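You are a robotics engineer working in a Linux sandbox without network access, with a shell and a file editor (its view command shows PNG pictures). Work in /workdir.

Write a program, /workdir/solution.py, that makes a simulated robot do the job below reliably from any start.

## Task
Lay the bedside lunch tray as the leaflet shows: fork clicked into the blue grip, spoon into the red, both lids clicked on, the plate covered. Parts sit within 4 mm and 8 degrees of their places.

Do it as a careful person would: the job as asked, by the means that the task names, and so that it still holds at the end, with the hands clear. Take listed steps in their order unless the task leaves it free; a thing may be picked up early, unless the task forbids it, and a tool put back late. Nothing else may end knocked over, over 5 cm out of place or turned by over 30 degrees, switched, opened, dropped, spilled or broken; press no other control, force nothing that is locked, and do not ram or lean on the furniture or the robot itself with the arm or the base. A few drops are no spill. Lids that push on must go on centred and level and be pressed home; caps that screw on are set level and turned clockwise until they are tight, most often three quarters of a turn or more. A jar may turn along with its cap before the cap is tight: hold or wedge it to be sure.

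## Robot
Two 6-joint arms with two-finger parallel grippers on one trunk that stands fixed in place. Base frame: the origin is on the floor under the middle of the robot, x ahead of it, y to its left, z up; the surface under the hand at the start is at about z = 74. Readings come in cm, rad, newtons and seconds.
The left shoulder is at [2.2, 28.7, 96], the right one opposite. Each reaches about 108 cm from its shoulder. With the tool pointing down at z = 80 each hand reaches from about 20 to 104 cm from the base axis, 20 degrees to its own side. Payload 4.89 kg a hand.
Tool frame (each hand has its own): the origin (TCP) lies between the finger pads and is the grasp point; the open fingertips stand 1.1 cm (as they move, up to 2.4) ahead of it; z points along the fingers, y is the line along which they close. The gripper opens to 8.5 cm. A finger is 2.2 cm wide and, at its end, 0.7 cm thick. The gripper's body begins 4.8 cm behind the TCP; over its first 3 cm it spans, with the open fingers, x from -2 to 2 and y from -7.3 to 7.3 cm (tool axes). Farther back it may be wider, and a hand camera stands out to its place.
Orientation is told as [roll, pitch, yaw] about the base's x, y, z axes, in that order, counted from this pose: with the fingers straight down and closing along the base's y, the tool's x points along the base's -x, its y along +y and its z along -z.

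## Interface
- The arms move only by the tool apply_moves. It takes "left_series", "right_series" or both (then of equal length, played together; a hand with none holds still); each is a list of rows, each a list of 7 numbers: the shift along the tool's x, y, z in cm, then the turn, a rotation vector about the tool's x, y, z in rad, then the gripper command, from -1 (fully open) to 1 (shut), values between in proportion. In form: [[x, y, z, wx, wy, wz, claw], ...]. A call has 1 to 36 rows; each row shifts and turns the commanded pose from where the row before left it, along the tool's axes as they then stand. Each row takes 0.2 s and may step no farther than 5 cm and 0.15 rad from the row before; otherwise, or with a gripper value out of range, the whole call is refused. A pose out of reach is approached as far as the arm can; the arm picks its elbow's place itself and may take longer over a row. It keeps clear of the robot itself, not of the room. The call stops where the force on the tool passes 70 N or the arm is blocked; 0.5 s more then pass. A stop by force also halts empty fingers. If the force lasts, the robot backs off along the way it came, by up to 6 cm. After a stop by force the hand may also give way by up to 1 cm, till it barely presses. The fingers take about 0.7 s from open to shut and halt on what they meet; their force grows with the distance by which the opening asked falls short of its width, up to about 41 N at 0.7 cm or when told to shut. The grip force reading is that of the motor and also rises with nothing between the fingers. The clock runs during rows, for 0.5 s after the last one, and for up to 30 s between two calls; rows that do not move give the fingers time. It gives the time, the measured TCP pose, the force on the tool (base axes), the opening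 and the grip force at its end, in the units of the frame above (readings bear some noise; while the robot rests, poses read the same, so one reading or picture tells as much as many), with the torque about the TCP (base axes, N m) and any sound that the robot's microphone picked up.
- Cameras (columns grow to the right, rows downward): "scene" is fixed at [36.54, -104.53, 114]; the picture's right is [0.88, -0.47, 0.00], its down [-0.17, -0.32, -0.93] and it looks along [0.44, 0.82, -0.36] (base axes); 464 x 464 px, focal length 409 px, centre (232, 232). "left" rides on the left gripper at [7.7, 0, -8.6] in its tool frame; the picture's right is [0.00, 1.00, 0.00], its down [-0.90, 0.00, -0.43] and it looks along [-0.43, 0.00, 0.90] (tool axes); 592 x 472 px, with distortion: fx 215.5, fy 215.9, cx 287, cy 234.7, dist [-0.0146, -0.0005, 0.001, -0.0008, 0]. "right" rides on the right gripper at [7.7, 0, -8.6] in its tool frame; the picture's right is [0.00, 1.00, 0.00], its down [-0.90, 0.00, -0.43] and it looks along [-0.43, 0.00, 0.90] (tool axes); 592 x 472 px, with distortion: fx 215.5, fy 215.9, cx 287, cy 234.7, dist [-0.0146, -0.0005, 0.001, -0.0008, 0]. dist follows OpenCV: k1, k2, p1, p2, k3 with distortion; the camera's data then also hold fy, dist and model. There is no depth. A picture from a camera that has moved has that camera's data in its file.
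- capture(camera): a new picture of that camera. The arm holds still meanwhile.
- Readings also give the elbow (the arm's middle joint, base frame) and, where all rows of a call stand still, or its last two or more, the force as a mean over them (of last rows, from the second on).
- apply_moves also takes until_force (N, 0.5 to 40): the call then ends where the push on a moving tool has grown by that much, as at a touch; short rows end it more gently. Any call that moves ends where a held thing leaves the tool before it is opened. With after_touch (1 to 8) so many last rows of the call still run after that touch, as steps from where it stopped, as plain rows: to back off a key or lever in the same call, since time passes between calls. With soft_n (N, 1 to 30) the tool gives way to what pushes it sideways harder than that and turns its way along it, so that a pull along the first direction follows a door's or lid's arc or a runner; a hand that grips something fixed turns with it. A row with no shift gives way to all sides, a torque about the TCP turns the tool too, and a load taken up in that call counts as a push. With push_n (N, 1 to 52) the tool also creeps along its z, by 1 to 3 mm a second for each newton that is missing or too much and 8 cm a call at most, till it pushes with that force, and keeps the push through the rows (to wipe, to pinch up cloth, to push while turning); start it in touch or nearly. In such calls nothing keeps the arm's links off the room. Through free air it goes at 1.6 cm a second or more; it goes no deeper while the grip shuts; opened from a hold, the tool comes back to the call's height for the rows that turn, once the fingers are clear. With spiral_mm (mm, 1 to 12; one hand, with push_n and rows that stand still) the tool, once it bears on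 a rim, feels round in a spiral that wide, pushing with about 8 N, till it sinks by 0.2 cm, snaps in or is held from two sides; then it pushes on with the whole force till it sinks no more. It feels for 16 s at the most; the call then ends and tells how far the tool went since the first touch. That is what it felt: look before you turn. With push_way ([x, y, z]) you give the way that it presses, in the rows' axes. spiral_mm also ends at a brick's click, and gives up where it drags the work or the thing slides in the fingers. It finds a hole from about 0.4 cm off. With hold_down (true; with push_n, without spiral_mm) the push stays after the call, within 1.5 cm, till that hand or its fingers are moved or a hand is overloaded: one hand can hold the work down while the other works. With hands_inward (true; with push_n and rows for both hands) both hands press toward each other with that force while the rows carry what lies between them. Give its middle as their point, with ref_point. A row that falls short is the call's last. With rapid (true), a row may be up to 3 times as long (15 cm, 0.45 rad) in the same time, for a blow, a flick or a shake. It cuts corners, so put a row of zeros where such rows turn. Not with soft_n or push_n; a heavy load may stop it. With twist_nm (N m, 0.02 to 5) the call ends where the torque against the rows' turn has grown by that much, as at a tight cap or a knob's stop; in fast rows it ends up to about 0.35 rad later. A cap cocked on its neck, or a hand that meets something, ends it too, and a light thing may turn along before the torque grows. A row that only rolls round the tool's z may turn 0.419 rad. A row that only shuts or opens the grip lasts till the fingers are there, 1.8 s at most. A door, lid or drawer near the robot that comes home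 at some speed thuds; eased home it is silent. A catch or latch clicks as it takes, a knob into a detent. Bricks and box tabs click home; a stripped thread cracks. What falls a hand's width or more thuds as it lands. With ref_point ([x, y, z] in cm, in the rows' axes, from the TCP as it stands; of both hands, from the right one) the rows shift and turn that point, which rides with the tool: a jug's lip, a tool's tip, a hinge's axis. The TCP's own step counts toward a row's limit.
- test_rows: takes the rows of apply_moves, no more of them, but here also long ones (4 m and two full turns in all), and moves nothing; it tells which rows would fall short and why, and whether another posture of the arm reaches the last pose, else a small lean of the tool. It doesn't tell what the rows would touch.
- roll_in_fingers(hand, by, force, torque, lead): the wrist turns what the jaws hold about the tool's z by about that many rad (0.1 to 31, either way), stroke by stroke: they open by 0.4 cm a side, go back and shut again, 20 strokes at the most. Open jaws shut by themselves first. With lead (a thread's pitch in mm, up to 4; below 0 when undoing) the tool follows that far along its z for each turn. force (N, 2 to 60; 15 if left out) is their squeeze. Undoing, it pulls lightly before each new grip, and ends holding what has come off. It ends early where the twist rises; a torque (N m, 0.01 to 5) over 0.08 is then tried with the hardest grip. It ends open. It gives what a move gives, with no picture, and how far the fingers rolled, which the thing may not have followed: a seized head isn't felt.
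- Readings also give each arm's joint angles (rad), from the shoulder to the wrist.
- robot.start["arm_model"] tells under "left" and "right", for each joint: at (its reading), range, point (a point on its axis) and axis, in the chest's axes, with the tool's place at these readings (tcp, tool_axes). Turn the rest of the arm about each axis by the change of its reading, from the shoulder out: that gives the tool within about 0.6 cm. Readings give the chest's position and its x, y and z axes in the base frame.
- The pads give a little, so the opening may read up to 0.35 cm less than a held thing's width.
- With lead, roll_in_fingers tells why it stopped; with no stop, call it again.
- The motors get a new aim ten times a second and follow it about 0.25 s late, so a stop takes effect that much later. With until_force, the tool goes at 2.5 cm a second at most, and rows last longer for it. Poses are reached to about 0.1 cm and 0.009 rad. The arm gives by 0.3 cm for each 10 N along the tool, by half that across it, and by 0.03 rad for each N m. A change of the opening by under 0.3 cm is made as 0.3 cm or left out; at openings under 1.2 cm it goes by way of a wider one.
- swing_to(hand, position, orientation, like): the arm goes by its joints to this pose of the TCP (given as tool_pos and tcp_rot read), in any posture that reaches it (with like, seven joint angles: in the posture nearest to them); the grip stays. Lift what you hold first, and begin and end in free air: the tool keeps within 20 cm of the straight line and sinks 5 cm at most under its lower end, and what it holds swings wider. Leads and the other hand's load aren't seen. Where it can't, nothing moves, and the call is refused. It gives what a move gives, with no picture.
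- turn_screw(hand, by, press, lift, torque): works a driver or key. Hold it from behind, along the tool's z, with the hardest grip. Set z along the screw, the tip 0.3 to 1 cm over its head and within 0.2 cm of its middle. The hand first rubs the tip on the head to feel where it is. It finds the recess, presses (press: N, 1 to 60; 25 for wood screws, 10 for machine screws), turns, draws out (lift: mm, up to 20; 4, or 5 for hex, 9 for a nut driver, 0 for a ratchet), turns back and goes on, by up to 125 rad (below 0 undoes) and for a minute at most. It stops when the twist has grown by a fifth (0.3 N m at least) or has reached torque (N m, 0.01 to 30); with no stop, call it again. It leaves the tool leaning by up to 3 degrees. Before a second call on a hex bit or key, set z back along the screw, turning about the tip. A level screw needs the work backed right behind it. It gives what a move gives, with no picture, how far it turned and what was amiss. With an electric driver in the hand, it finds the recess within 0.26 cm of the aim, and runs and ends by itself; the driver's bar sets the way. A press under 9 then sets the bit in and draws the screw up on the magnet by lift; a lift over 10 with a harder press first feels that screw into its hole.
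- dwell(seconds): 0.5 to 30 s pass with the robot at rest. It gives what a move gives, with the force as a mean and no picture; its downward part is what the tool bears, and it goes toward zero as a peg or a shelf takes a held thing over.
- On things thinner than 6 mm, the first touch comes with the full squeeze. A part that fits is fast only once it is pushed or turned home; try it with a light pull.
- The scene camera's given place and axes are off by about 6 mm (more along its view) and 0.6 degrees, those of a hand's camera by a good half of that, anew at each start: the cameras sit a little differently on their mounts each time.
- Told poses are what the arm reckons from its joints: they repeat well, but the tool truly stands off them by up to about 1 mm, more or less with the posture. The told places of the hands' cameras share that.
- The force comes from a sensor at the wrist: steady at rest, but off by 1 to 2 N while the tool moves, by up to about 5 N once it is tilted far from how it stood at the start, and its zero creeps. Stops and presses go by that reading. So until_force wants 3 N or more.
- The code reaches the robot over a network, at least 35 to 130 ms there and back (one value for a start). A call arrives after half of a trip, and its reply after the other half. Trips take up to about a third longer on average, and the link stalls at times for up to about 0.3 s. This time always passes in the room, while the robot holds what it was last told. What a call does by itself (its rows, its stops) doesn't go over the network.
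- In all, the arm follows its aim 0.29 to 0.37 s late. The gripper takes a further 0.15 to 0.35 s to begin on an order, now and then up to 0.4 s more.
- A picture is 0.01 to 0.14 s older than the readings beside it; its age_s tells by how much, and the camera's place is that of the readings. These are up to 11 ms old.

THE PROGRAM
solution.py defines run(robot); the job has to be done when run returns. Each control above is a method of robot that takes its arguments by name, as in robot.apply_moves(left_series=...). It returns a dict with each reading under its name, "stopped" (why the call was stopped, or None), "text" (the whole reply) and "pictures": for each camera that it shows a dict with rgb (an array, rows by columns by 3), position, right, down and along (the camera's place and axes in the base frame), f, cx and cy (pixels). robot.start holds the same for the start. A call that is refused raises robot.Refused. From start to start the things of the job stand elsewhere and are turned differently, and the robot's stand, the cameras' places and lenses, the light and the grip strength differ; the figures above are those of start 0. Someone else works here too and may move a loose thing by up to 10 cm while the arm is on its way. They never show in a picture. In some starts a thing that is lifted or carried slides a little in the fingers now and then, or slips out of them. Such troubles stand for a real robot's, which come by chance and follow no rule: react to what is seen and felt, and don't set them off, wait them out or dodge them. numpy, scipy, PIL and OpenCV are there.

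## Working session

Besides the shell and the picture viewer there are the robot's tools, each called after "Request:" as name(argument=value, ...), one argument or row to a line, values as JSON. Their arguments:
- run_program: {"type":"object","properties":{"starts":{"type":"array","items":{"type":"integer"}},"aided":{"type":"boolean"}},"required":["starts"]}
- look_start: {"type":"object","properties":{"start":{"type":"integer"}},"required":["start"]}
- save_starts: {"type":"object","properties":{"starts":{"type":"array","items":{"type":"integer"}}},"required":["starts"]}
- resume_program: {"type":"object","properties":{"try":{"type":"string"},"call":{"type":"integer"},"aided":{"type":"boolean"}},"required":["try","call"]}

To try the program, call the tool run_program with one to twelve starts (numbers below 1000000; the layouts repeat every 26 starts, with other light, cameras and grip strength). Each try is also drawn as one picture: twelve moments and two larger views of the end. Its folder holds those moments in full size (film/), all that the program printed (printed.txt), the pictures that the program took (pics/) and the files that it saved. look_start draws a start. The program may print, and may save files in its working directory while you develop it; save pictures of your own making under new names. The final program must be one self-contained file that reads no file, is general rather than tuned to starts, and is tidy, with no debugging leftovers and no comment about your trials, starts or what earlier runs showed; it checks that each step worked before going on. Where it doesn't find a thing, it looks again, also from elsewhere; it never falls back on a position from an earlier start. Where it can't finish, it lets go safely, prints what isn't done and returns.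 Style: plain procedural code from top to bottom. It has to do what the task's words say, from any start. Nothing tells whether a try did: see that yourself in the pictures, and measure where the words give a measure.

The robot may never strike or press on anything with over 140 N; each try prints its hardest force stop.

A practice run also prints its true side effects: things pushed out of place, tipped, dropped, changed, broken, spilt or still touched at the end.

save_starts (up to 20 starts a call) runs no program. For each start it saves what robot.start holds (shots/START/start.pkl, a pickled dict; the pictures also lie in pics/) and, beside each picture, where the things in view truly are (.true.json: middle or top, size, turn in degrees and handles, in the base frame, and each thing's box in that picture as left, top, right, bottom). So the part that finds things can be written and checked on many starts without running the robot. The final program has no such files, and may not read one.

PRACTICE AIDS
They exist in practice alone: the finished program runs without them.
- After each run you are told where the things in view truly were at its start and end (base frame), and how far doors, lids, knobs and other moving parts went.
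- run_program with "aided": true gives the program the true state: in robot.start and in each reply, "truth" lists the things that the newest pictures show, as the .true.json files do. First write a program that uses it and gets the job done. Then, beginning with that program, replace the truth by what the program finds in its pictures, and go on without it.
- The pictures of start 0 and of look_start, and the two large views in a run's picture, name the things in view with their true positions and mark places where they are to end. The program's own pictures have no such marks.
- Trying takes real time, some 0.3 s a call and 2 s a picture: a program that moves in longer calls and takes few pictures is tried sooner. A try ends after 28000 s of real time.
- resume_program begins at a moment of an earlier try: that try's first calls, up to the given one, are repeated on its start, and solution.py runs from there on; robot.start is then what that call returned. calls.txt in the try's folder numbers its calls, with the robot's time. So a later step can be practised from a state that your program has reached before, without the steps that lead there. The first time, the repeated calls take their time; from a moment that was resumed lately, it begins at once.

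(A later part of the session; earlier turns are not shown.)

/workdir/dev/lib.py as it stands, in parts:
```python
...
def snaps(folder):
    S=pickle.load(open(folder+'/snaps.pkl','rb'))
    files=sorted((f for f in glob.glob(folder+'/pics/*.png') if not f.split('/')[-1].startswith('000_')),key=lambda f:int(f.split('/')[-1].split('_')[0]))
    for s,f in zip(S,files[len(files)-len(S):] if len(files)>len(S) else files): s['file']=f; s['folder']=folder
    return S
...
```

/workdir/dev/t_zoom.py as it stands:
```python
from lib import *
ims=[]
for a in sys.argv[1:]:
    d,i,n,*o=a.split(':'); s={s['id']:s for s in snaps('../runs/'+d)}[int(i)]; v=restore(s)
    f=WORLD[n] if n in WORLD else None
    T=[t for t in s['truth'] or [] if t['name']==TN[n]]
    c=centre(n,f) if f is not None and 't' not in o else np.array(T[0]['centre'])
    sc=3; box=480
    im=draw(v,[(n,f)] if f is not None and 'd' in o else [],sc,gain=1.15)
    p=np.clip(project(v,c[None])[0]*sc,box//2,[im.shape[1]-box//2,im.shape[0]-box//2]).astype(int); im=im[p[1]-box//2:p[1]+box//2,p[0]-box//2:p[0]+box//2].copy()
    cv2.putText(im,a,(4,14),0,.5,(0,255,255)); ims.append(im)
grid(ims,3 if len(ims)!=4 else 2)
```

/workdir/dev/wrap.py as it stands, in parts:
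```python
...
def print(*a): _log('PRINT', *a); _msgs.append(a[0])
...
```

View /workdir/tmp/a.png

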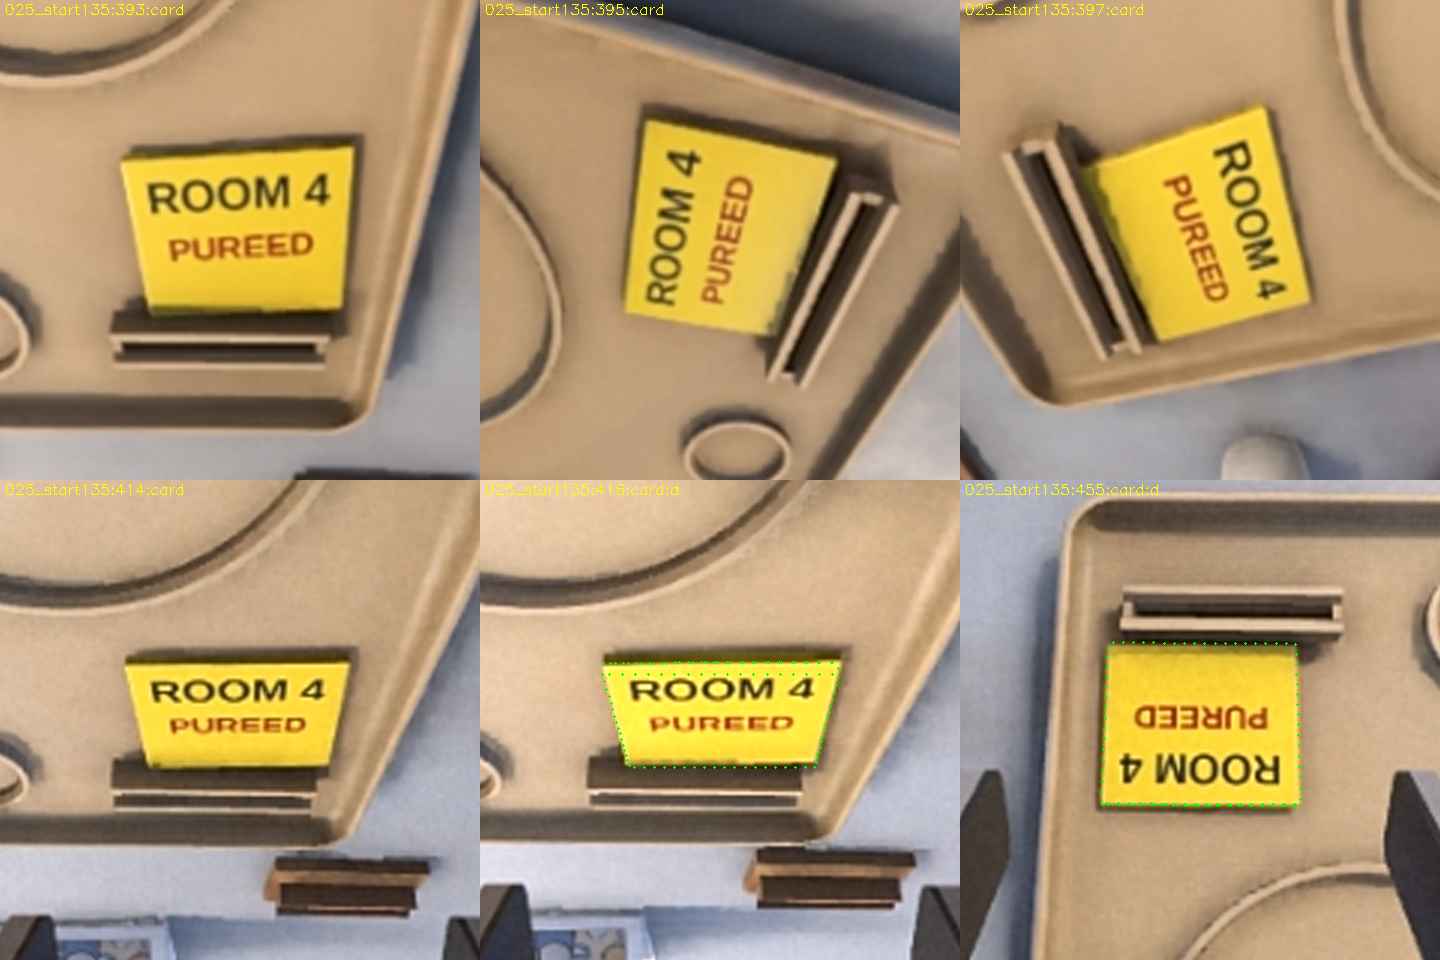

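```bash
cd /workdir; grep -n PRINT runs/025_start133/log.txt runs/025_start134/log.txt | cut -c1-140; grep -E "= plan|until=4 |take Runtime|ERR blue" runs/025_start133/log.txt | sed -n 1,60p | cut -c1-170
```

```text
runs/025_start133/log.txt:251: 329.4  PRINT 329 s: the blue grip fell from the fingers
runs/025_start133/log.txt:328: 448.5  PRINT 448 s: the blue grip could not be grasped
runs/025_start133/log.txt:403: 562.9  PRINT 563 s: the blue grip could not be grasped
runs/025_start133/log.txt:501: 714.8  PRINT 715 s: the blue grip could not be grasped
runs/025_start133/log.txt:616: 879.8  PRINT 880 s: the blue grip could not be grasped
runs/025_start133/log.txt:725:1042.7  PRINT 1043 s: the blue grip could not be grasped
runs/025_start133/log.txt:823:1193.5  PRINT 1194 s: the blue grip could not be grasped
runs/025_start133/log.txt:894:1300.9  PRINT 1301 s: the blue grip could not be grasped
runs/025_start133/log.txt:1163:1566.2  PRINT 1566 s: no hand can turn the fork
runs/025_start133/log.txt:1244:1629.5  PRINT not done: blue grip, fork, pot, cup, plate, cover, bowl, bowl lid, holder, beaker, spout lid
runs/025_start134/log.txt:128: 143.5  PRINT 144 s: the blue grip fell from the fingers
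runs/025_start134/log.txt:260: 288.6  PRINT 289 s: the red grip fell from the fingers
runs/025_start134/log.txt:353: 417.3  PRINT 417 s: the red grip has turned in the fingers
runs/025_start134/log.txt:437: 559.1  PRINT 559 s: the red grip fell from the fingers
runs/025_start134/log.txt:518: 690.0  PRINT 690 s: the red grip could not be grasped
runs/025_start134/log.txt:599: 817.7  PRINT 818 s: the red grip fell from the fingers
runs/025_start134/log.txt:678: 942.3  PRINT 942 s: the red grip could not be grasped
runs/025_start134/log.txt:1012:1252.0  PRINT 1252 s: the spoon fell from the fingers
runs/025_start134/log.txt:1440:1686.5  PRINT not done: pot, cup, plate, cover, bowl, bowl lid, holder, beaker, spout lid
 112.7      = plan (blue grip) -> (left, <-1.32 -0.23 5.97|-170 60 -180>, 0.00, <59.14 -10.62 76.60|-94 70 -90>)  
 112.7      = plan (blue grip) -> (left, <-1.32 -0.23 5.97|-170 60 -180>, 0.00, <59.14 -10.62 76.60|-94 70 -90>)  
 122.5      = recheck (blue grip) -> 0.16 ERR blue grip [0.14 0.01 0.  ] tilt 0/0 yaw 0/6.0 
 126.2      = recheck (blue grip) -> 0.02 ERR blue grip [ 0.13 -0.01  0.  ] tilt 0/0 yaw 0/6.0 
 208.8      = plan (blue grip) -> (left, <-1.32 -0.23 5.97|-170 60 -180>, 0.00, <59.14 -10.62 76.60|-94 70 -90>)  
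 217.7      = recheck (blue grip) -> 0.01 ERR blue grip [ 0.12 -0.02  0.  ] tilt 0/0 yaw 0/6.0 
 220.2      = recheck (blue grip) -> 0.02 ERR blue grip [ 0.14 -0.    0.  ] tilt 0/0 yaw 0/6.0 
 301.8      = plan (blue grip) -> (left, <-1.32 -0.23 5.97|-170 60 -180>, 0.00, <59.14 -10.62 76.60|-94 70 -90>)  
 310.6      = recheck (blue grip) -> 0.02 ERR blue grip [ 0.15 -0.02  0.  ] tilt 0/0 yaw 0/6.0 
 314.3      = recheck (blue grip) -> 0.01 ERR blue grip [ 0.14 -0.01  0.  ] tilt 0/0 yaw 0/6.0 
 314.3      .126 l 9 until=4 [71.88 45.32 79.99] F [-0.6 -0.8  0.2] w 3.89 g 0.1   
 323.8    = recheck_load (left) -> v132 ERR blue grip [ 0.13 -0.06 -0.05] tilt 1/0 yaw -1/5.0 
 392.9    = search  -> None ERR blue grip [ 0.01 -0.06 -0.06] tilt 89/90 yaw 140/140.0 11s
 421.6      = plan (blue grip) -> (left, <1.27 -2.72 5.21|100 90 0>, 0.30, <59.12 -10.59 76.60|-94 -10 -90>)  
 421.6      = plan (blue grip) -> (left, <1.27 -2.72 5.21|100 90 0>, 0.30, <59.12 -10.59 76.60|-94 -10 -90>)  
 434.1      = recheck (blue grip) -> 0.13 ERR blue grip [-0.1  -0.04 -0.06] tilt 89/90 yaw 140/140.0 
 435.6      = recheck (blue grip) -> 0.06 ERR blue grip [-0.05 -0.01 -0.06] tilt 89/90 yaw 140/140.0 
 435.6      .176 l 11 until=4 [74.17 15.51 78.11] F [ 2.  -0.2  1.1] w 3.89 g 0.0   
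 448.5    ! take RuntimeError('the blue grip could not be grasped')
 510.9    = search  -> None ERR blue grip [-0.02 -0.   -0.01] tilt 90/90 yaw 140/140.0 7s
 539.6      = plan (blue grip) -> (left, <-0.60 -2.94 5.48|60 -80 -180>, 0.30, <59.12 -10.58 76.60|-94 30 -90>)  
 539.6      = plan (blue grip) -> (left, <-0.60 -2.94 5.48|60 -80 -180>, 0.30, <59.12 -10.58 76.60|-94 30 -90>)  
 549.9      = recheck (blue grip) -> 0.05 ERR blue grip [-0.03 -0.01 -0.01] tilt 90/90 yaw 140/140.0 
 551.5      = recheck (blue grip) -> 0.02 ERR blue grip [-0.04 -0.02 -0.01] tilt 90/90 yaw 140/140.0 
 551.5      .225 l 10 until=4 [73.59 15.88 77.99] F [ 1.  -0.2 -0.8] w 3.92 g 0.0   
 562.9    ! take RuntimeError('the blue grip could not be grasped')
 623.8    = search  -> None ERR blue grip [ 0.05 -0.01 -0.05] tilt 90/90 yaw 123/123.0 7s
 652.4      = plan (blue grip) -> (left, <-0.60 -1.74 5.20|70 90 0>, 0.30, <59.11 -10.59 76.60|-94 20 -90>)  
 652.4      = plan (blue grip) -> (left, <-0.60 -1.74 5.20|70 90 0>, 0.30, <59.11 -10.59 76.60|-94 20 -90>)  
 692.3      = plan (blue grip) -> (left, <-1.62 -2.68 5.21|40 90 0>, 0.30, <59.11 -10.59 76.60|-94 50 -90>)  
 701.5      = recheck (blue grip) -> 0.16 ERR blue grip [-0.04  0.05 -0.05] tilt 90/90 yaw 124/123.0 
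 704.1      = recheck (blue grip) -> 0.03 ERR blue grip [-0.03  0.05 -0.05] tilt 90/90 yaw 124/123.0 
 704.1      .290 l 10 until=4 [72.7  17.16 78.11] F [ 1.4 -1.3  0.1] w 3.89 g 0.1   
 714.8    ! take RuntimeError('the blue grip could not be grasped')
 778.5    = search  -> None ERR blue grip [ 0.04 -0.03 -0.05] tilt 90/90 yaw 124/124.0 7s
 806.9      = plan (blue grip) -> (left, <0.99 -1.70 5.20|-60 -90 0>, 0.30, <59.12 -10.58 76.60|-94 -30 -90>)  
 806.9      = plan (blue grip) -> (left, <0.99 -1.70 5.20|-60 -90 0>, 0.30, <59.12 -10.58 76.60|-94 -30 -90>)  
 816.4      = recheck (blue grip) -> 0.04 ERR blue grip [ 0.05 -0.01 -0.05] tilt 90/90 yaw 124/124.0 
 820.1      = recheck (blue grip) -> 0.01 ERR blue grip [ 0.06 -0.02 -0.05] tilt 90/90 yaw 124/124.0 
 857.5      = plan (blue grip) -> (left, <0.55 -2.89 5.21|-100 -90 0>, 0.30, <59.12 -10.58 76.60|-94 10 -90>)  
 864.4      = recheck (blue grip) -> 0.05 ERR blue grip [ 0.02  0.01 -0.05] tilt 90/90 yaw 124/124.0 
 868.1      = recheck (blue grip) -> 0.03 ERR blue grip [ 0.03  0.01 -0.05] tilt 90/90 yaw 124/124.0 
 868.1      .363 l 10 until=4 [72.1  18.1  77.85] F [ 1.5 -0.9  0.4] w 3.96 g 0.1   
 879.8    ! take RuntimeError('the blue grip could not be grasped')
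 940.0    = search  -> None ERR blue grip [ 0.02 -0.09 -0.09] tilt 90/90 yaw 123/123.0 6s
 968.7      = plan (blue grip) -> (left, <-0.26 -1.70 5.20|80 90 0>, 0.18, <59.13 -10.60 76.60|-94 10 -90>)  
 968.7      = plan (blue grip) -> (left, <-0.26 -1.70 5.20|80 90 0>, 0.18, <59.13 -10.60 76.60|-94 10 -90>)  
 981.2      = recheck (blue grip) -> 0.10 ERR blue grip [-0.03  0.   -0.09] tilt 90/90 yaw 123/123.0 
 982.7      = recheck (blue grip) -> 0.03 ERR blue grip [-0.05 -0.02 -0.09] tilt 90/90 yaw 123/123.0 
1022.5      = plan (blue grip) -> (left, <-0.96 -2.81 5.21|50 90 0>, 0.30, <59.13 -10.60 76.60|-94 40 -90>)  
1031.8      = recheck (blue grip) -> 0.10 ERR blue grip [-0.11 -0.   -0.09] tilt 90/90 yaw 124/123.0 
1033.3      = recheck (blue grip) -> 0.01 ERR blue grip [-0.11 -0.01 -0.09] tilt 90/90 yaw 124/123.0 
1033.3      .433 l 10 until=4 [71.31 19.4  77.82] F [ 1.4 -1.1  0.1] w 3.92 g 0.5   
1042.7    ! take RuntimeError('the blue grip could not be grasped')
1105.4    = search  -> None ERR blue grip [ 0.06 -0.03 -0.04] tilt 90/90 yaw 123/123.0 6s
1133.9      = plan (blue grip) -> (left, <1.05 -1.23 5.20|-50 -90 0>, 0.08, <59.11 -10.58 76.60|-94 -40 -90>)  
1133.9      = plan (blue grip) -> (left, <1.05 -1.23 5.20|-50 -90 0>, 0.08, <59.11 -10.58 76.60|-94 -40 -90>)  
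1174.2      = plan (blue grip) -> (left, <1.97 -2.51 5.21|-70 -90 0>, 0.30, <59.11 -10.58 76.60|-94 -20 -90>)  
1180.8      = recheck (blue grip) -> 0.02 ERR blue grip [ 0.06 -0.01 -0.04] tilt 90/90 yaw 123/123.0 
1184.6      = recheck (blue grip) -> 0.01 ERR blue grip [ 0.06 -0.01 -0.04] tilt 90/90 yaw 123/123.0 
```

```bash
cd /workdir; sed -n '305,328p;385,403p' runs/025_start133/log.txt | grep -vE "= (find|fit)" | cut -c1-170;  cd dev; python - <<'E'
from lib import *
S={s['id']:s for s in snaps('../runs/025_start133')}
for i in sorted(S):
    if S[i]['tag'].startswith('take:blue'):
        print(i,[(t['centre'],t['yaw']) for t in S[i]['truth'] if t['name']=='weighted grip'][:2])
E
python t_zoom.py "025_start133:173:blue grip:d" "025_start133:224:blue grip" "025_start133:432:blue grip:d"
```

```text
 426.9      .171 l 2  [ 70.55   4.66 103.13] F [ 0.8  0.7 -0.2] w 3.89 g 0.1   
 429.1      .172 l 21  [75.52 14.37 85.25] F [1.1 0.6 0.1] w 3.89 g 0.0   
 434.1      photo 173 left take:blue grip
 434.1      = recheck (blue grip) -> 0.13 ERR blue grip [-0.1  -0.04 -0.06] tilt 89/90 yaw 140/140.0 
 434.1      .174 l 2  [75.12 14.6  83.87] F [1.3 0.4 0.2] w 3.89 g 0.0   
 435.6      photo 175 left take:blue grip
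 435.6      = recheck (blue grip) -> 0.06 ERR blue grip [-0.05 -0.01 -0.06] tilt 89/90 yaw 140/140.0 
 435.6      .176 l 11 until=4 [74.17 15.51 78.11] F [ 2.  -0.2  1.1] w 3.89 g 0.0   
 439.3      .177 l 2  [74.17 15.49 78.09] F [2.6 1.1 6.7] w 3.92 g 2.8   
 440.4      .178 l 2  [74.16 15.47 78.07] F [3.8 0.7 9. ] w 3.92 g 3.1   
 441.5      .179 l 2  [74.19 15.37 78.02] F [3.4 0.3 9.1] w 3.92 g 2.8   
 442.6      .180 l 2  [74.16 15.37 78.2 ] F [ 2.2  0.2 13.3] w 1.99 g 41.7   
 444.1      .181 l 2  [74.28 15.27 78.63] F [ 0.9  0.9 -1.2] w 3.89 g 0.1   
 446.8      .182 l 5  [75.39 14.37 84.58] F [ 1.1  0.2 -1.4] w 3.89 g 0.1   
 448.5    ! take RuntimeError('the blue grip could not be grasped')
 448.5  ! lay RuntimeError('the blue grip could not be grasped')
 448.5  PRINT 448 s: the blue grip could not be grasped
 549.9      photo 222 left take:blue grip
 549.9      = recheck (blue grip) -> 0.05 ERR blue grip [-0.03 -0.01 -0.01] tilt 90/90 yaw 140/140.0 
 549.9      .223 l 2  [74.64 14.46 83.69] F [ 1.2  0.  -0.7] w 3.92 g 0.0   
 551.5      photo 224 left take:blue grip
 551.5      = recheck (blue grip) -> 0.02 ERR blue grip [-0.04 -0.02 -0.01] tilt 90/90 yaw 140/140.0 
 551.5      .225 l 10 until=4 [73.59 15.88 77.99] F [ 1.  -0.2 -0.8] w 3.92 g 0.0   
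 555.1      .226 l 2  [73.67 15.8  78.  ] F [ 1.  0. -1.] w 3.92 g 0.1   
 556.2      .227 l 2  [73.63 15.89 77.91] F [ 1.2 -0.3 -1.3] w 3.89 g 0.0   
 557.3      .228 l 2  [73.75 15.79 78.13] F [ 2.9 -1.3  4.7] w 0.0 g 33.0   
 559.0      .229 l 2  [73.75 15.79 78.13] F [ 1.6  0.7 -0.6] w 3.89 g 0.1   
 561.2      .230 l 5  [74.89 14.13 84.7 ] F [ 1.2  0.7 -0.8] w 3.89 g 0.0   
 562.9    ! take RuntimeError('the blue grip could not be grasped')
 562.9  ! lay RuntimeError('the blue grip could not be grasped')
 562.9  PRINT 563 s: the blue grip could not be grasped
42 [([73.0, 45.6, 79.0], 6.0), ([80.6, 46.6, 79.0], -173.0)]
46 [([73.0, 45.6, 79.0], 6.0), ([80.6, 46.6, 79.0], -173.0)]
82 [([73.0, 45.6, 79.0], 6.0), ([80.6, 46.6, 79.0], -173.0)]
85 [([73.0, 45.6, 79.0], 6.0), ([80.6, 46.6, 79.0], -173.0)]
121 [([73.0, 45.6, 79.0], 6.0), ([80.6, 46.6, 79.0], -173.0)]
125 [([73.0, 45.6, 79.0], 6.0), ([80.6, 46.6, 79.0], -173.0)]
173 [([73.7, 16.1, 75.4], 140.0), ([80.6, 46.6, 79.0], -173.0)]
175 [([73.7, 16.1, 75.4], 140.0), ([80.6, 46.6, 79.0], -173.0)]
222 [([73.3, 16.8, 75.4], 140.0), ([80.6, 46.6, 79.0], -173.0)]
224 [([73.3, 16.8, 75.4], 140.0), ([80.6, 46.6, 79.0], -173.0)]
286 [([72.4, 18.0, 75.4], 123.0), ([80.6, 46.6, 79.0], -173.0)]
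289 [([72.4, 18.0, 75.4], 123.0), ([80.6, 46.6, 79.0], -173.0)]
334 [([71.7, 19.1, 75.4], 124.0), ([80.6, 46.6, 79.0], -173.0)]
338 [([71.7, 19.1, 75.4], 124.0), ([80.6, 46.6, 79.0], -173.0)]
358 [([71.7, 19.1, 75.4], 124.0), ([80.6, 46.6, 79.0], -173.0)]
362 [([71.7, 19.1, 75.4], 124.0), ([80.6, 46.6, 79.0], -173.0)]
408 [([71.0, 20.4, 75.4], 123.0), ([80.6, 46.6, 79.0], -173.0)]
410 [([71.0, 20.4, 75.4], 123.0), ([80.6, 46.6, 79.0], -173.0)]
430 [([71.0, 20.4, 75.4], 123.0), ([80.6, 46.6, 79.0], -173.0)]
432 [([71.0, 20.4, 75.4], 123.0), ([80.6, 46.6, 79.0], -173.0)]
492 [([70.2, 21.5, 75.4], 123.0), ([80.6, 46.6, 79.0], -173.0)]
496 [([70.2, 21.5, 75.4], 123.0), ([80.6, 46.6, 79.0], -173.0)]
540 [([69.8, 22.4, 75.4], 123.0), ([80.6, 46.6, 79.0], -173.0)]
542 [([69.8, 22.4, 75.4], 123.0), ([80.6, 46.6, 79.0], -173.0)]
```

View /workdir/tmp/a.png

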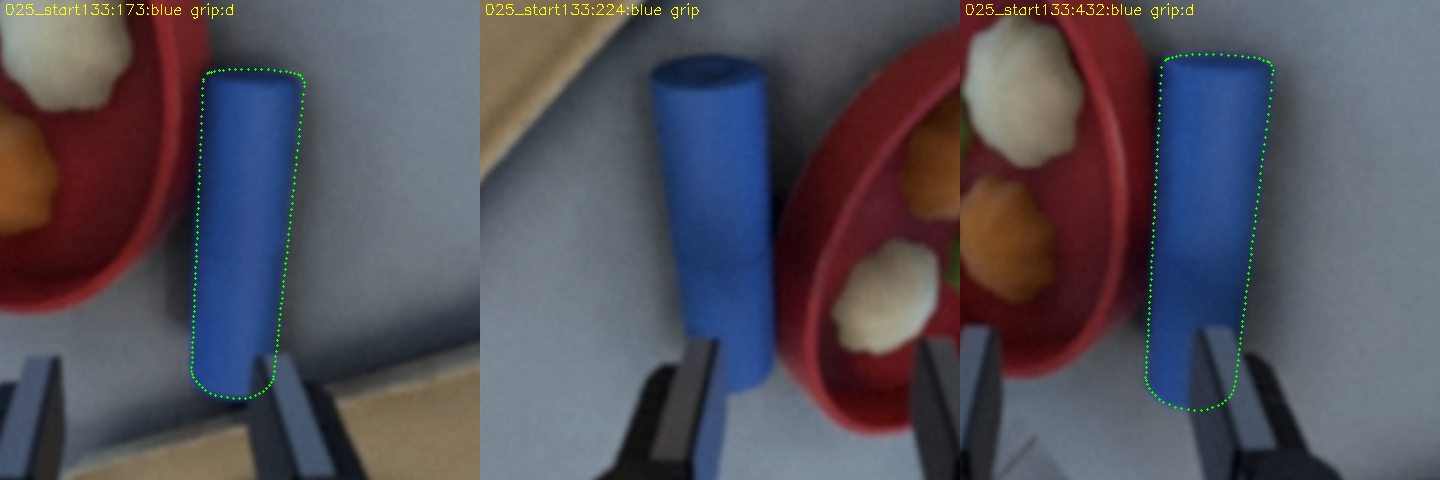

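```bash
cd /workdir; awk '{t=$1+0; if(t>=280&&t<=1100)print}' runs/025_start134/log.txt | grep -E "= plan|until=4 |Runtime|ERR red|INJECT" | cut -c1-170 | head -70
```

```text
 282.9    = recheck_load (left) -> v116 ERR red grip [-0.04 -0.05  0.02] tilt 1/0 yaw -0/-33.0 
 282.9      INJECT red grip 18
 288.6    ! put RuntimeError('the red grip fell from the fingers')
 288.6  ! lay RuntimeError('the red grip fell from the fingers')
 358.1    = search  -> None ERR red grip [ 0.01 -0.03 -0.03] tilt 90/90 yaw 32/32.0 13s
 389.4      = plan (red grip) -> (right, <0.43 -2.82 5.20|80 90 0>, 0.30, <56.31 -16.70 76.60|-89 10 -90>)  
 389.4      = plan (red grip) -> (right, <0.43 -2.82 5.20|80 90 0>, 0.30, <56.31 -16.70 76.60|-89 10 -90>)  
 402.3      = recheck (red grip) -> 0.11 ERR red grip [-0.07  0.05 -0.03] tilt 90/90 yaw 32/32.0 
 403.9      = recheck (red grip) -> 0.03 ERR red grip [-0.05  0.07 -0.03] tilt 90/90 yaw 32/32.0 
 403.9      .161 r 11 until=4 [74.43 17.19 77.73] F [-0.7  2.4 -0.3] w 3.87 g 0.0   
 410.9    = recheck_load (right) -> v164 ERR red grip [-0.72 -0.54 -0.3 ] tilt 90/88 yaw 31/40.0 
 417.3      ! recheck_load RuntimeError('the red grip has turned in the fingers')
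 417.3    ! put RuntimeError('the red grip has turned in the fingers')
 417.3  ! lay RuntimeError('the red grip has turned in the fingers')
 508.0    = search  -> None ERR red grip [ 0.06 -0.02 -0.03] tilt 90/90 yaw 31/31.0 8s
 539.1      = plan (red grip) -> (right, <-2.18 1.30 4.93|-10 80 0>, 0.30, <56.31 -16.71 76.60|91 80 90>)  
 539.1      = plan (red grip) -> (right, <-2.18 1.30 4.93|-10 80 0>, 0.30, <56.31 -16.71 76.60|91 80 90>)  
 550.5      = recheck (red grip) -> 0.05 ERR red grip [ 0.04 -0.06 -0.03] tilt 90/90 yaw 31/31.0 
 552.1      = recheck (red grip) -> 0.02 ERR red grip [ 0.05 -0.08 -0.03] tilt 90/90 yaw 31/31.0 
 552.1      .216 r 10 until=4 [73.2  16.32 77.55] F [-0.7  2.5  0.9] w 3.87 g 0.0  the force on the tool changed by as much as w 
 559.1  ! lay RuntimeError('the red grip fell from the fingers')
 631.7    = search  -> None ERR red grip [ 0.06 -0.   -0.02] tilt 90/90 yaw 29/29.0 7s
 663.8      = plan (red grip) -> (right, <0.35 3.03 5.20|-80 90 0>, 0.30, <56.30 -16.71 76.60|91 10 90>)  
 663.8      = plan (red grip) -> (right, <0.35 3.03 5.20|-80 90 0>, 0.30, <56.30 -16.71 76.60|91 10 90>)  
 675.0      = recheck (red grip) -> 0.04 ERR red grip [ 0.03 -0.03 -0.02] tilt 90/90 yaw 29/29.0 
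 676.6      = recheck (red grip) -> 0.03 ERR red grip [-0.01 -0.02 -0.02] tilt 90/90 yaw 29/29.0 
 676.6      .262 r 11 until=4 [74.95 16.95 77.95] F [-0.9  2.6  0. ] w 3.96 g 0.1   
 690.0    ! take RuntimeError('the red grip could not be grasped')
 690.0  ! lay RuntimeError('the red grip could not be grasped')
 761.4    = search  -> None ERR red grip [ 0.07 -0.07 -0.05] tilt 90/90 yaw 30/29.0 7s
 793.4      = plan (red grip) -> (left, <1.39 2.70 5.21|80 -90 0>, 0.30, <56.31 -16.70 76.60|91 -10 90>)  
 793.4      = plan (red grip) -> (left, <1.39 2.70 5.21|80 -90 0>, 0.30, <56.31 -16.70 76.60|91 -10 90>)  
 806.1      = recheck (red grip) -> 0.03 ERR red grip [ 0.06 -0.05 -0.05] tilt 90/90 yaw 29/29.0 
 810.1      = recheck (red grip) -> 0.01 ERR red grip [ 0.06 -0.05 -0.05] tilt 90/90 yaw 29/29.0 
 810.1      .314 l 11 until=4 [76.12 17.73 77.93] F [-0.8 -1.7  0.5] w 3.93 g 0.2   
 817.7  ! lay RuntimeError('the red grip fell from the fingers')
 887.8    = search  -> None ERR red grip [ 0.07 -0.03 -0.04] tilt 90/90 yaw 28/-152.0 6s
 917.8      = plan (red grip) -> (right, <0.75 3.17 8.73|100 70 180>, 0.00, <56.30 -16.71 76.60|91 -30 90>)  
 917.8      = plan (red grip) -> (right, <0.75 3.17 8.73|100 70 180>, 0.00, <56.30 -16.71 76.60|91 -30 90>)  
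 929.1      = recheck (red grip) -> 0.05 ERR red grip [ 0.01 -0.03 -0.04] tilt 90/90 yaw 28/-152.0 
 931.8      = recheck (red grip) -> 0.03 ERR red grip [-0.01 -0.05 -0.04] tilt 90/90 yaw 28/-152.0 
 931.8      .361 r 10 until=4 [78.14 14.82 78.48] F [-1.1  1.9 -0.3] w 3.93 g 0.1   
 942.3    ! take RuntimeError('the red grip could not be grasped')
 942.3  ! lay RuntimeError('the red grip could not be grasped')
1013.2    = search  -> None ERR red grip [ 0.01 -0.01 -0.06] tilt 90/90 yaw 40/40.0 6s
1044.2      = plan (red grip) -> None  
1044.2        = plan (red grip) -> None  
1044.2        = plan (red grip) -> None  
1044.2        = plan (red grip) -> None  
1044.2        = plan (red grip) -> None  
1044.2        = plan (red grip) -> None  
1044.2        = plan (red grip) -> None  
1044.2        = plan (red grip) -> None  
1044.2        = plan (red grip) -> None  
1044.2        = plan (red grip) -> None  
1044.2        = plan (red grip) -> None  
1044.2        = plan (red grip) -> None  
1044.2        = plan (red grip) -> None  
1044.2        = plan (red grip) -> None  
1044.2        = plan (red grip) -> None  
1044.2        = plan (red grip) -> None  
1044.2        = plan (red grip) -> None  
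1044.2        = plan (red grip) -> None  
1044.2        = plan (red grip) -> None  
1044.2        = plan (red grip) -> None  
1044.2        = plan (red grip) -> None  
1044.2        = plan (red grip) -> None  
1044.2        = plan (red grip) -> None  
1044.2        = plan (red grip) -> None  
1044.2        = plan (red grip) -> None  
```

```bash
cd /workdir/dev; cat t_nat.py | head -30; python t_nat.py 2>&1 | tail -50; cat inj.py; cat ed.py
```

```text
import glob,re,sys
n=0;runs=0
for d in sorted(sum((glob.glob('../runs/'+a) for a in sys.argv[1:]),[])):
    try: L=open(d+'/log.txt').read().split('\n')
    except: continue
    runs+=1; inj=-99; out=[]; took=0
    for l in L:
        if not l.strip() or not re.match(r' *[\d.]+ ',l): continue
        t=float(l.split()[0])
        if 'INJECT' in l: inj=t
        if '= take' in l: took=t
        m=re.search(r'PRINT \d+ s: the (.*) (fell|has turned)',l)
        if m and t-inj>10: out.append('%s%s+%d'%(m.group(1),'' if m.group(2)=='fell' else '(turn)',t-took))
    if out: print(d[8:],out); n+=len(out)
print(n,runs)
0 0
_INJECT = dict.fromkeys(STEPS, 0.3); _INJECT.update(dict.fromkeys(("blue grip", "red grip", "fork", "spoon", "card", "beaker"), 0.5))
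A,B,C,D,E=['/workdir/src/%s.py'%n for n in('a_model','b_plan','c_move','d_see','e_task')]
def sub(f,a,b,n=1):
    s=open(f).read(); assert a in s,(f,a); open(f,'w').write(s.replace(a,b,n))
def between(f,a,b,new):
    s=open(f).read(); i=s.index(a); j=s.index(b,i+1) if b else len(s); open(f,'w').write(s[:i]+new+s[j:])
```

```bash
cd /workdir; cat src/d_see.py
```

```text
# ------------------------------------------------------------------ vision

def chain(*corners):
    return np.array(corners, float)


def mirrored(z, *half):
    """A closed flat outline from its right half."""
    points = np.array([(x, y, z) for x, y in half], float)
    return np.r_[points, points[::-1] * [-1, 1, 1], points[:1]]


def around(radius, z, x=0.0, y=0.0):
    return ring(radius, z, x, y)[:48:8]


# Edges that show from any side above, besides a thing's silhouette.
LINES = {
    "tray": [chain((x, -11.5, 1.72), (x, 11.5, 1.72)) for x in (-20, -19.67, 19.67, 20)]
    + [chain((a, s * y, 1.72), (b, s * y, 1.72))
       for a, b, s in ((-17.5, 17.5, 1), (-17.5, -3, -1), (12, 17.5, -1)) for y in (13.67, 14)],
    "leaflet": [place(LEAN, line) for line in (
        chain((-21, 0, 29.7), (-21, 0, 0), (21, 0, 0), (21, 0, 29.7), (-21, 0, 29.7)),
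        chain((7, 0, 2), (16.7, 0, 2), (16.7, 0, 8.7), (7, 0, 8.7), (7, 0, 2)))],
    "rest": [chain((4.2, 2.5, 0.6), (4.2, -5.2, 0.6)), chain((-4.2, 2.5, 0.6), (-4.2, -5.2, 0.6)),
             chain((-4.2, -5.3, 1.4), (4.2, -5.3, 1.4))]
    + [chain((x, -6.1, 1.6), (x, 1.7, 1.6)) for x in (-3.02, -1.98, 1.98, 3.02)],
    "blue grip": [ring(1.27, 10), ring(0.62, 10)],
    "red grip": [ring(1.27, 10), ring(0.62, 10)],
    "fork": [mirrored(0.2, (0.3, -6.6), (0.52, -6.0), (0.52, 1.5), (1.27, 2.9), (1.27, 4.0))]
    + [chain((x + s, 4.2, 0.3), (x + s, 7.2, 0.6)) for x in (-1.08, -0.36, 0.36, 1.08) for s in (-0.12, 0.12)],
    "spoon": [mirrored(0.2, (0.52, 1.3), (0.52, -6.0), (0.3, -6.6))[:-1], ring(1.68, 0.3) * [1, 1.55, 1] + [0, 4.0, 0]],
    "pot": [ring(2.6, 4.42)],
    "cup": [ring(2.0, 3.02), ring(1.68, 3.02)],
    "card": [chain((-2.95, y, 5), (2.95, y, 5)) for y in (-0.17, 0.17)]
    + [chain((x, 0, 1.3), (x, 0, 5)) for x in (-2.95, 2.95)],
    "plate": [ring(8.25, 3.17), ring(7.85, 3.2)] + [ring(2.33, 1.3, x, y) for x, y in MOUNDS],
    "cover": [ring(8.8, 0.7)],
    "bowl": [ring(4.17, 4.7), ring(3.81, 4.7)],
    "bowl lid": [ring(4.5, 0.7)],
    "holder": [ring(2.86, 5.0), ring(2.55, 5.0)]
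    + [chain((3.1 * s, y, 4.5), (5.6 * s, y, 4.5)) for s in (1, -1) for y in (-0.4, 0.4)],
    "beaker": [ring(2.42, 9.17), ring(2.11, 9.17)],
    "spout lid": [ring(2.8, 0.9), ring(0.52, 3.35, y=-2.0) * [1, 0.76, 1], ring(1.0, 1.3, y=-2.0) * [1, 0.76, 1]],
}
# Which of those lines are true edges; the others only stand in for the silhouette in a first search.
RIMS = {"card": slice(2), "cover": slice(0), "bowl lid": slice(0), "plate": slice(2), "spout lid": slice(1, 2)}
RIDGES = [ring(radius, 1.2, x, y) for x, y, radius in RINGS.values()]
# Edges that run on past the ends of cutlery belong to something else, and count against it.
BEYOND = [chain((x, a, 0.2), (x, b, 0.2)) for x in (-0.52, 0.52) for a, b in ((-12, -7.5), (8, 12.5))]

# Hue and its leeway in degrees, least and most saturation.
COLOURS = {"red": (-6, 14, 0.55, 1), "maroon": (-10, 20, 0.17, 0.6), "orange": (30, 9, 0.42, 1),
           "yellow": (52, 10, 0.4, 1), "green": (76, 20, 0.22, 1), "blue": (223, 10, 0.42, 1),
           "tan": (32, 7, 0.2, 0.42), "brown": (26, 6, 0.35, 0.65), "pale": (0, 180, 0, 0.29)}
SPINE = chain(*((0, 0, z) for z in (0.4, 2.5, 5, 7.5, 9.3)))

# Points of each thing that show a known colour.
SPOTS = {
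    "tray": {"tan": block((-17, 17), (-11, 11), (FLOOR, FLOOR))[::71]},
    "leaflet": {"pale": place(LEAN, block((-20, 20), (0, 0), (1, 28))[::211]),
                "maroon": place(LEAN, chain((-7.3, 0, 6), (9.3, 0, 4.4), (15.5, 0, 3.5), (-18, 0, 14.4), (-0.4, 0, 14.2)))},
    "rest": {"brown": chain(*((0, y, 0.6) for y in (-4.7, -2, 1, 3))),
             "pale": chain(*((x, y, 1.6) for x in (-2.5, 2.5) for y in (-4, -1, 3, 4.5)))},
    "blue grip": {"blue": SPINE},
    "red grip": {"red": SPINE},
    "fork": {"pale": chain(*((0, y, 0.2) for y in (-5, -3, -1, 1, 3)))},
    "spoon": {"pale": chain(*((0, y, 0.2) for y in (-5, -3, -1, 1, 3)))},
    "pot": {"orange": np.r_[around(1.6, 3.2), around(1.6, 0.8)]},
    "cup": {"pale": around(1.2, 2.0)},
    "card": {"yellow": chain(*((x, 0, z) for x in (-2.3, 0, 2.3) for z in (0.3, 2, 4.6)))},
    "plate": {"red": around(7.2, 2.0), "green": around(1, 2, *MOUNDS[0]), "orange": around(1, 2, *MOUNDS[1])},
    "cover": {"maroon": np.r_[around(7.5, 1.8), around(3.5, 2.5)]},
    "bowl": {"green": around(1.4, 3.3), "pale": around(4.0, 4.7)},
    "bowl lid": {"maroon": around(3.4, 1.0)},
    "holder": {"blue": np.r_[around(2.0, 3.5), [(x, 0, 4.4) for x in (-5.3, -4, 4, 5.3)]]},
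    "beaker": {"pale": SPINE},
    "spout lid": {"blue": around(2.0, 1.0)},
}


def photograph(hand):
    """Take a picture with a hand's camera and prepare it for matching."""
    picture = STATE["robot"].capture(camera=hand)["pictures"][hand]
    told = pose(*picture["position"])
    told[:3, :3] = np.c_[picture["right"], picture["down"], picture["along"]]
    rgb = picture["rgb"][:380].astype(np.float32)
    red, green, blue = cv2.split(rgb)
    tone = cv2.merge([(red + green + blue) / 3, red - blue, 1.2 * green - 0.6 * (red + blue)])
    smooth = cv2.GaussianBlur(tone, (0, 0), 0.8)
    dx, dy = (cv2.Sobel(smooth, -1, a, 1 - a, scale=0.125) / (smooth[..., :1] + 40) for a in (1, 0))
    power = (dx * dx + dy * dy).sum(2)
    noise = float(np.sqrt(np.median(power)))
    grain = np.dstack([(dx * dx - dy * dy).sum(2), 2 * (dx * dy).sum(2)]) / (power + (2 * noise + 0.01) ** 2)[..., None]
    nominal = tool(hand) @ CAMERA
    hands = [place(tool(side), piece) for side in SIDE for piece in hand_pieces(opening(side))[:5 if side == hand else 7]]
    return {"hand": hand, "hands": hands,
            "camera": nominal @ twist(untwist(inv(nominal) @ told) / 2),
            "focal": np.array([picture["f"], picture["fy"]]), "middle": np.array([picture["cx"], picture["cy"]]) - 0.5,
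            "lens": picture["dist"], "tone": tone, "grain": grain, "noise": noise,
            "hsv": cv2.cvtColor(cv2.GaussianBlur(rgb, (0, 0), 1) / 255, cv2.COLOR_RGB2HSV).astype(np.float16)}


def camera_of(view):
    return view["camera"] @ STATE["mount"][view["hand"]]


def project(view, points, camera=None):
    """Pixels of base-frame points; points behind or far beside the camera fall outside the picture."""
    camera = camera_of(view) if camera is None else camera
    local = (points - camera[:3, 3]) @ camera[:3, :3]
    depth = np.maximum(local[..., 2], 0.05)
    x, y = local[..., 0] / depth, local[..., 1] / depth
    k1, k2, p1, p2, k3 = view["lens"]
    square = np.minimum(x * x + y * y, 5)
    gain = 1 + square * (k1 + square * (k2 + square * k3)) + 2 * np.clip(p1 * y + p2 * x, -0.1, 0.1)
    return np.stack([x * gain + p2 * square, y * gain + p1 * square], -1) * view["focal"] + view["middle"]


def lookup(image, pixels):
    """Values of an image at pixels; its border stands for all that lies outside."""
    columns = np.clip(pixels[..., 0] + 0.5, 0, image.shape[1] - 1).astype(int)
    return image[np.clip(pixels[..., 1] + 0.5, 0, image.shape[0] - 1).astype(int), columns]


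def screen(view, name):
    """For each pixel, the height below which a point of this thing may be hidden there."""
    held = name in [part for part, _ in HELD.values()]
    pieces = [] if held and name in SLIM else [(piece, np.inf) for piece in view["hands"]]
    if not held:
        slack = {"tray": 0.3, "fork": -1.0, "spoon": -1.0}
        pieces += [(piece, piece[:, 2].max() - slack.get(other, 0.8)) for other, frame in WORLD.items()
                   if other != name for piece in (place(frame, piece) for piece in SOLIDS[other])]
    camera = camera_of(view)
    image = np.zeros(view["tone"].shape[:2], np.float32)
    for piece, top in sorted(pieces, key=lambda pair: pair[1]):
        piece = piece[(piece - camera[:3, 3]) @ camera[:3, 2] > 0.5]
        if len(piece):
            hull = cv2.convexHull(np.round(project(view, piece)).astype(np.int32))
            cv2.fillConvexPoly(image, hull, float(min(top, 1e3)))
    image[[0, -1]] = image[:, [0, -1]] = 1e3
    return cv2.dilate(image, np.ones((5, 5)))


def sample(lines, spacing):
    """Evenly spaced points on polylines, and a second point just ahead of each."""
    pairs = []
    for line in lines:
        marks = np.r_[0, np.cumsum(norm(np.diff(line, axis=0), axis=1))]
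        count = max(2, int(marks[-1] / spacing))
        at = (np.arange(count) + 0.5) * marks[-1] / count + np.array([[0], [0.01]])
        pairs.append(np.stack([np.interp(at, marks, line[:, axis]) for axis in range(3)], -1))
    return np.concatenate(pairs, 1)


def spacing_for(name, count):
    return sum(norm(np.diff(line, axis=0), axis=1).sum() for line in LINES[name]) / count


def outline(name, frame, view):
    """The edges of a thing as this view should show them, as polylines in its own frame."""
    if name in ("tray", "leaflet", "rest", "fork", "spoon"):
        return LINES[name]
    eye = (inv(frame) @ camera_of(view))[2, 3]
    lines = [line for line in LINES[name][RIMS.get(name, slice(None))] if eye > line[0, 2] + 1]
    for piece in SOLIDS[name][:1 if name == "holder" else None]:
        hull = cv2.convexHull(project(view, place(frame, piece)).astype(np.float32), returnPoints=False)[:, 0]
        lines = lines + [piece[np.r_[hull, hull[0]]]]
    return lines


def tint(view, colour, pixels):
    """How much some pixels look like a colour, from 0 to 1; glare may be any colour."""
    usual, leeway, least, most = COLOURS[colour]
    hue, saturation, value = np.moveaxis(lookup(view["hsv"], pixels).astype(np.float32), -1, 0)
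    off = np.abs((hue - usual + 180) % 360 - 180) - leeway
    alike = 1 - np.maximum(off / 8, np.maximum(least - saturation, saturation - most) / 0.15)
    return np.clip(alike, 0.55 * ((value > 0.9) & (saturation < 0.25)), 1)


def colour_score(name, views, screens, frames):
    """Share of a thing's spots that show their colour, for each of many poses."""
    shares = []
    for colour, spots in SPOTS[name].items():
        points = place(frames, spots)
        total, seen = 0.0, 0.0
        for view, hidden in zip(views, screens):
            pixels = project(view, points)
            free = lookup(hidden, pixels) < points[..., 2]
            total, seen = total + (tint(view, colour, pixels) * free).sum(1), seen + free.sum(1)
        shares.append((total + 0.3) / (seen + 1))
    return np.mean(shares, 0)


def likeness(name, views, screens, frames, slack, rough=False):
    """Score many like poses by the colours and by the grain along the edges, to within slack cm."""
    colour = colour_score(name, views, screens, frames)
    keep = colour > max(0.33, 0.6 * colour.max())
    likely = frames[colour.argmax()]
    against = sample(BEYOND, 1.5) if name in CUTLERY and rough else np.zeros((2, 0, 3))
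    total, seen = 0.0, 0.0
    for view, hidden in zip(views, screens):
        lines = LINES[name] if rough else outline(name, likely, view)
        model = sample(lines + (RIDGES if name == "tray" else []), spacing_for(name, 32))
        weights = np.r_[np.ones(model.shape[1]), np.full(against.shape[1], -1.6)]
        points = place(frames[keep, None], np.concatenate([model, against], 1))
        pixels = project(view, points)
        dx, dy = np.moveaxis(pixels[:, 1] - pixels[:, 0], -1, 0)
        blur = np.clip(round(220 * slack / (camera_of(view)[2, 3] - likely[2, 3] + 3)) / 2, 0.5, 5)
        if view.get("blurred", (0,))[0] != blur:
            view["blurred"] = blur, cv2.GaussianBlur(view["grain"], (0, 0), blur)
        edge = lookup(view["blurred"][1], pixels[:, 0])
        edge = ((dy * dy - dx * dx) * edge[..., 0] - 2 * dx * dy * edge[..., 1]) / (dx * dx + dy * dy + 1e-12)
        free = lookup(hidden, pixels[:, 0]) < points[:, 0, :, 2]
        total, seen = total + (np.where(weights > 0, edge, np.maximum(edge, 0)) * free) @ weights, seen + free[:, weights > 0].sum(1)
    colour[keep] *= total / (seen + 12)
    return colour * keep


def scan(name, views, screens, frames, radius, step, count):
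    """Shift each of the poses over a grid; give so many separate fits, best first."""
    line = np.arange(-int(radius / step), int(radius / step) + 1) * step
    shifts = twist(np.stack(np.meshgrid(line, line, 0, 0, 0, 0), -1).reshape(-1, 6))
    scores = np.array([likeness(name, views, screens, shifts @ frame, step, frame[2, 2] > 0.9) for frame in frames])
    for frame, score in zip(frames, scores):
        for other in WORLD.keys() - {name, "tray", "rest", "stand"}:
            score[norm((shifts[:, :3, 3] + frame[:3, 3] - WORLD[other][:3, 3]) * [1, 1, 4], axis=1) < 1.5] = 0
    axes = np.array(frames)[:, :3, 1 if name in CUTLERY else 2]
    fits = []
    while len(fits) < count and scores.max() > 0:
        which, where = np.unravel_index(scores.argmax(), scores.shape)
        fits.append(shifts[where] @ frames[which])
        scores[np.ix_(axes @ axes[which] > 0.85, norm(shifts[:, :2, 3] - shifts[where, :2, 3], axis=1) < 1.5)] = 0
    return fits


def centred(name, frame):
    """Axes through a thing's middle along which its pose is varied: its own for cutlery, else the base's."""
    return frame @ pose(*middle(name)) if name in CUTLERY else pose(*middle(name, frame))


def hunt(name, views, screens, frame, spread, pivot=None):
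    """Try many poses round this one, ever nearer to the best so far."""
    trials = np.random.default_rng(0).normal(size=(100 * np.count_nonzero(spread), 6)) * spread
    trials[0] = 0
    for share in (1, 0.7, 0.5, 0.35, 0.2):
        about = centred(name, frame) if pivot is None else pivot
        frames = about @ twist(share * trials) @ inv(about) @ frame
        frame = frames[likeness(name, views, screens, frames, 0.5 * share).argmax()]
    return frame


def match(name, view, hidden, frame, model, window, ridge):
    """Find the picture's edge (or bright ridge) nearest to each model point, across its line.

    An edge counts for little unless one side shows the thing's colour.
    Gives the visible points, the pixels found, weights, and the normals there, shorter where the thing is near.
    """
    points = place(frame, model)
    pixels, ahead = project(view, points)
    free = lookup(hidden, pixels) < points[0, :, 2]
    points, pixels, along = points[0, free], pixels[free], (ahead - pixels)[free]
    along /= norm(along, axis=1, keepdims=True) + 1e-12
    across = along[:, ::-1] * [1, -1]
    camera = camera_of(view)
    scale = view["focal"][0] / ((points - camera[:3, 3]) @ camera[:3, 2])
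    stretch = np.maximum(scale / 10, 1) if ridge else np.ones(len(points))
    steps = np.arange(-24, 25) * 0.5
    offsets = steps * stretch[:, None]
    grid = (pixels[:, None, None] + offsets[..., None, None] * across[:, None, None]
            + np.arange(-2, 3)[:, None] * along[:, None, None]).astype(np.float32)
    if len(points) == 0:
        return model[0, free], pixels, scale, across
    profile = cv2.remap(view["tone"], grid.reshape(len(points), -1, 2), None, cv2.INTER_LINEAR)
    profile = profile.reshape(len(points), len(steps), 5, 3).mean(2)
    if ridge:
        strength = -12 * gaussian_filter1d(np.log(profile[..., 0] + 10), 2.6, order=2, mode="nearest")
    else:
        strength = 2 * norm(gaussian_filter1d(profile, 1.5, 1, order=1, mode="nearest"), axis=2)
        strength /= profile[:, 16:33, :1].mean(1) + 40
    left, middle, right = strength[:, :-2], strength[:, 1:-1], strength[:, 2:]
    peaks = (middle > left) & (middle >= right) & (lookup(hidden, grid[:, 1:-1, 2]) < points[:, 2:])
    spots = offsets[:, 1:-1] + 0.25 * stretch[:, None] * (left - right) / np.minimum(left - 2 * middle + right, -1e-9)
    weights = peaks * np.maximum(middle, 0) ** 2 / (middle ** 2 + (1.5 * view["noise"] + 0.012) ** 2)
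    own = np.max([tint(view, colour, grid[:, 1:-1, 2]) for colour in SPOTS[name]], 0)
    weights *= 0.25 + 0.75 * maximum_filter1d(own, 11)
    reach = np.maximum(window * scale, 1.0)[:, None]
    best = np.arange(len(points)), np.argmax(weights * np.abs(middle) ** 0.3 * np.exp(-0.5 * (spots / reach) ** 2), 1)
    weights = weights[best] * (np.abs(spots[best]) < 3 * reach[:, 0])
    found = pixels + np.where(weights > 0, spots[best], 0)[:, None] * across
    return model[0, free], found, weights, across / np.maximum(0.07 * scale, 1)[:, None]


def polish(name, views, screens, frame, spread, pivot=None, mount_spread=(0,) * 6, windows=(0.35, 0.2, 0.1, 0.05)):
    """Fit a pose to the edges; give it with the share of its visible edges that were found.

    spread says how far it may be off (shift, turn) along the pivot's axes; mount_spread
    says the same of the cameras, whose mounts are then fitted too.
    """
    pivot = centred(name, frame) if pivot is None else pivot
    spread = np.r_[spread, mount_spread, mount_spread].astype(float)
    free = np.flatnonzero(spread)
    mounts, change = dict(STATE["mount"]), np.zeros(18)

    def changed(values):
        return (pivot @ twist(values[:6]) @ inv(pivot) @ frame,
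                {hand: mounts[hand] @ twist(values[6 + 6 * k:12 + 6 * k]) for k, hand in enumerate(SIDE)})

    def misfit(values):
        trial, trial_mounts = changed(values)
        return np.concatenate([
            ((project(view, place(trial, points), view["camera"] @ trial_mounts[view["hand"]]) - found) * across).sum(1)
            for view, (points, found, _, across) in matches])

    for window in windows:
        current, STATE["mount"] = changed(change)
        matches = []
        for view, hidden in zip(views, screens):
            model = sample(outline(name, current, view), spacing_for(name, 140 if name == "tray" else 50))
            matches.append((view, match(name, view, hidden, current, model, window, False)))
            if name == "tray":
                matches.append((view, match(name, view, hidden, current, sample(RIDGES, 0.6), window, True)))
        weights = np.concatenate([found[2] for _, found in matches])
        for _ in range(3):
            errors = misfit(change)
            slopes = np.stack([misfit(change + 1e-4 * np.eye(18)[k]) - errors for k in free], 1) / 1e-4
            trust = weights / (1 + (errors / (0.5 + 6 * window)) ** 2)
            change[free] -= np.linalg.solve((slopes.T * trust) @ slopes + np.diag(spread[free] ** -2),
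                                            (slopes.T * trust) @ errors + change[free] / spread[free] ** 2)
    current, STATE["mount"] = changed(change)
    return current, (weights * np.exp(-0.5 * misfit(change) ** 2)).sum() / (len(weights) + 10)


TURNS = {"tray": range(0, 360, 4), "leaflet": range(-110, -69, 4), "fork": range(0, 360, 6), "spoon": range(0, 360, 6),
         "rest": range(0, 360, 10), "card": range(-180, 0, 10), "plate": range(0, 360, 20), "holder": range(0, 180, 10),
         "spout lid": range(0, 360, 15)}


def resting(name, frame):
    """How far the pose of a thing may be off, if it rests at the height and tilt that it is known to have."""
    return 0.5, 0.5, 0, 0, 0, 0.12 if name in TURNS or frame[2, 2] < 0.9 else 0


def fit(name, views, frame, spread, **options):
    """Fit a pose to pictures; give it with a grade from 0 to 1."""
    screens = [screen(view, name) for view in views]
    frame, edges = polish(name, views, screens, frame, spread, **options)
    return frame, edges * (0.7 + 0.3 * colour_score(name, views, screens, frame[None])[0])


def plausibility(name, frame, maps):
    """Less than 1 for a pose in which a thing would float in the air or stick in something else."""
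    points = place(frame, np.concatenate(SOLIDS[name]))
    buried = (headroom(maps[:1], points[:, None]) < -0.6).mean()
    return (1 - 0.6 * min(buried, 0.5)) * (0.7 if headroom(maps[2:3], points[None]) > 0.5 else 1)


def find(name, views, frames, radius, step, spread=None, count=5):
    """Search round the given poses; give the best pose and a grade from 0 to 1."""
    screens = [screen(view, name) for view in views]
    results = []
    for rough in scan(name, views, screens, frames, radius, step, count):
        freedom = spread or resting(name, rough)
        results.append(fit(name, views, hunt(name, views, screens, rough, freedom), freedom))
    maps = terrain(solids([name]))
    return max(results, key=lambda result: result[1] * plausibility(name, result[0], maps), default=(frames[0], 0.0))


def best(results):
    return max(results, key=lambda result: result[1])
```

```bash
cd /workdir/dev; python t_nat.py '0*' 2>&1 | tail -50; cp -r ../src ../tmp/src_v6
```

```text
021_start10 ['plate+3']
021_start2 ['spoon+1', 'beaker+4']
021_start5 ['plate+1']
022_start121 ['card+1', 'card+1', 'card+6', 'card+1', 'card+1', 'card+1']
023_start113 ['cup+4']
023_start121 ['plate+3']
023_start123 ['spoon+3', 'spout lid+7']
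024_start126 ['fork+93', 'fork+33', 'spoon+89', 'cover+3']
024_start128 ['pot+6', 'plate+3', 'bowl+4']
024_start129 ['spoon+1', 'card+7']
025_start134 ['red grip(turn)+8', 'red grip+1', 'red grip+1']
025_start135 ['card+19']
025_start140 ['blue grip+21']
28 45
```

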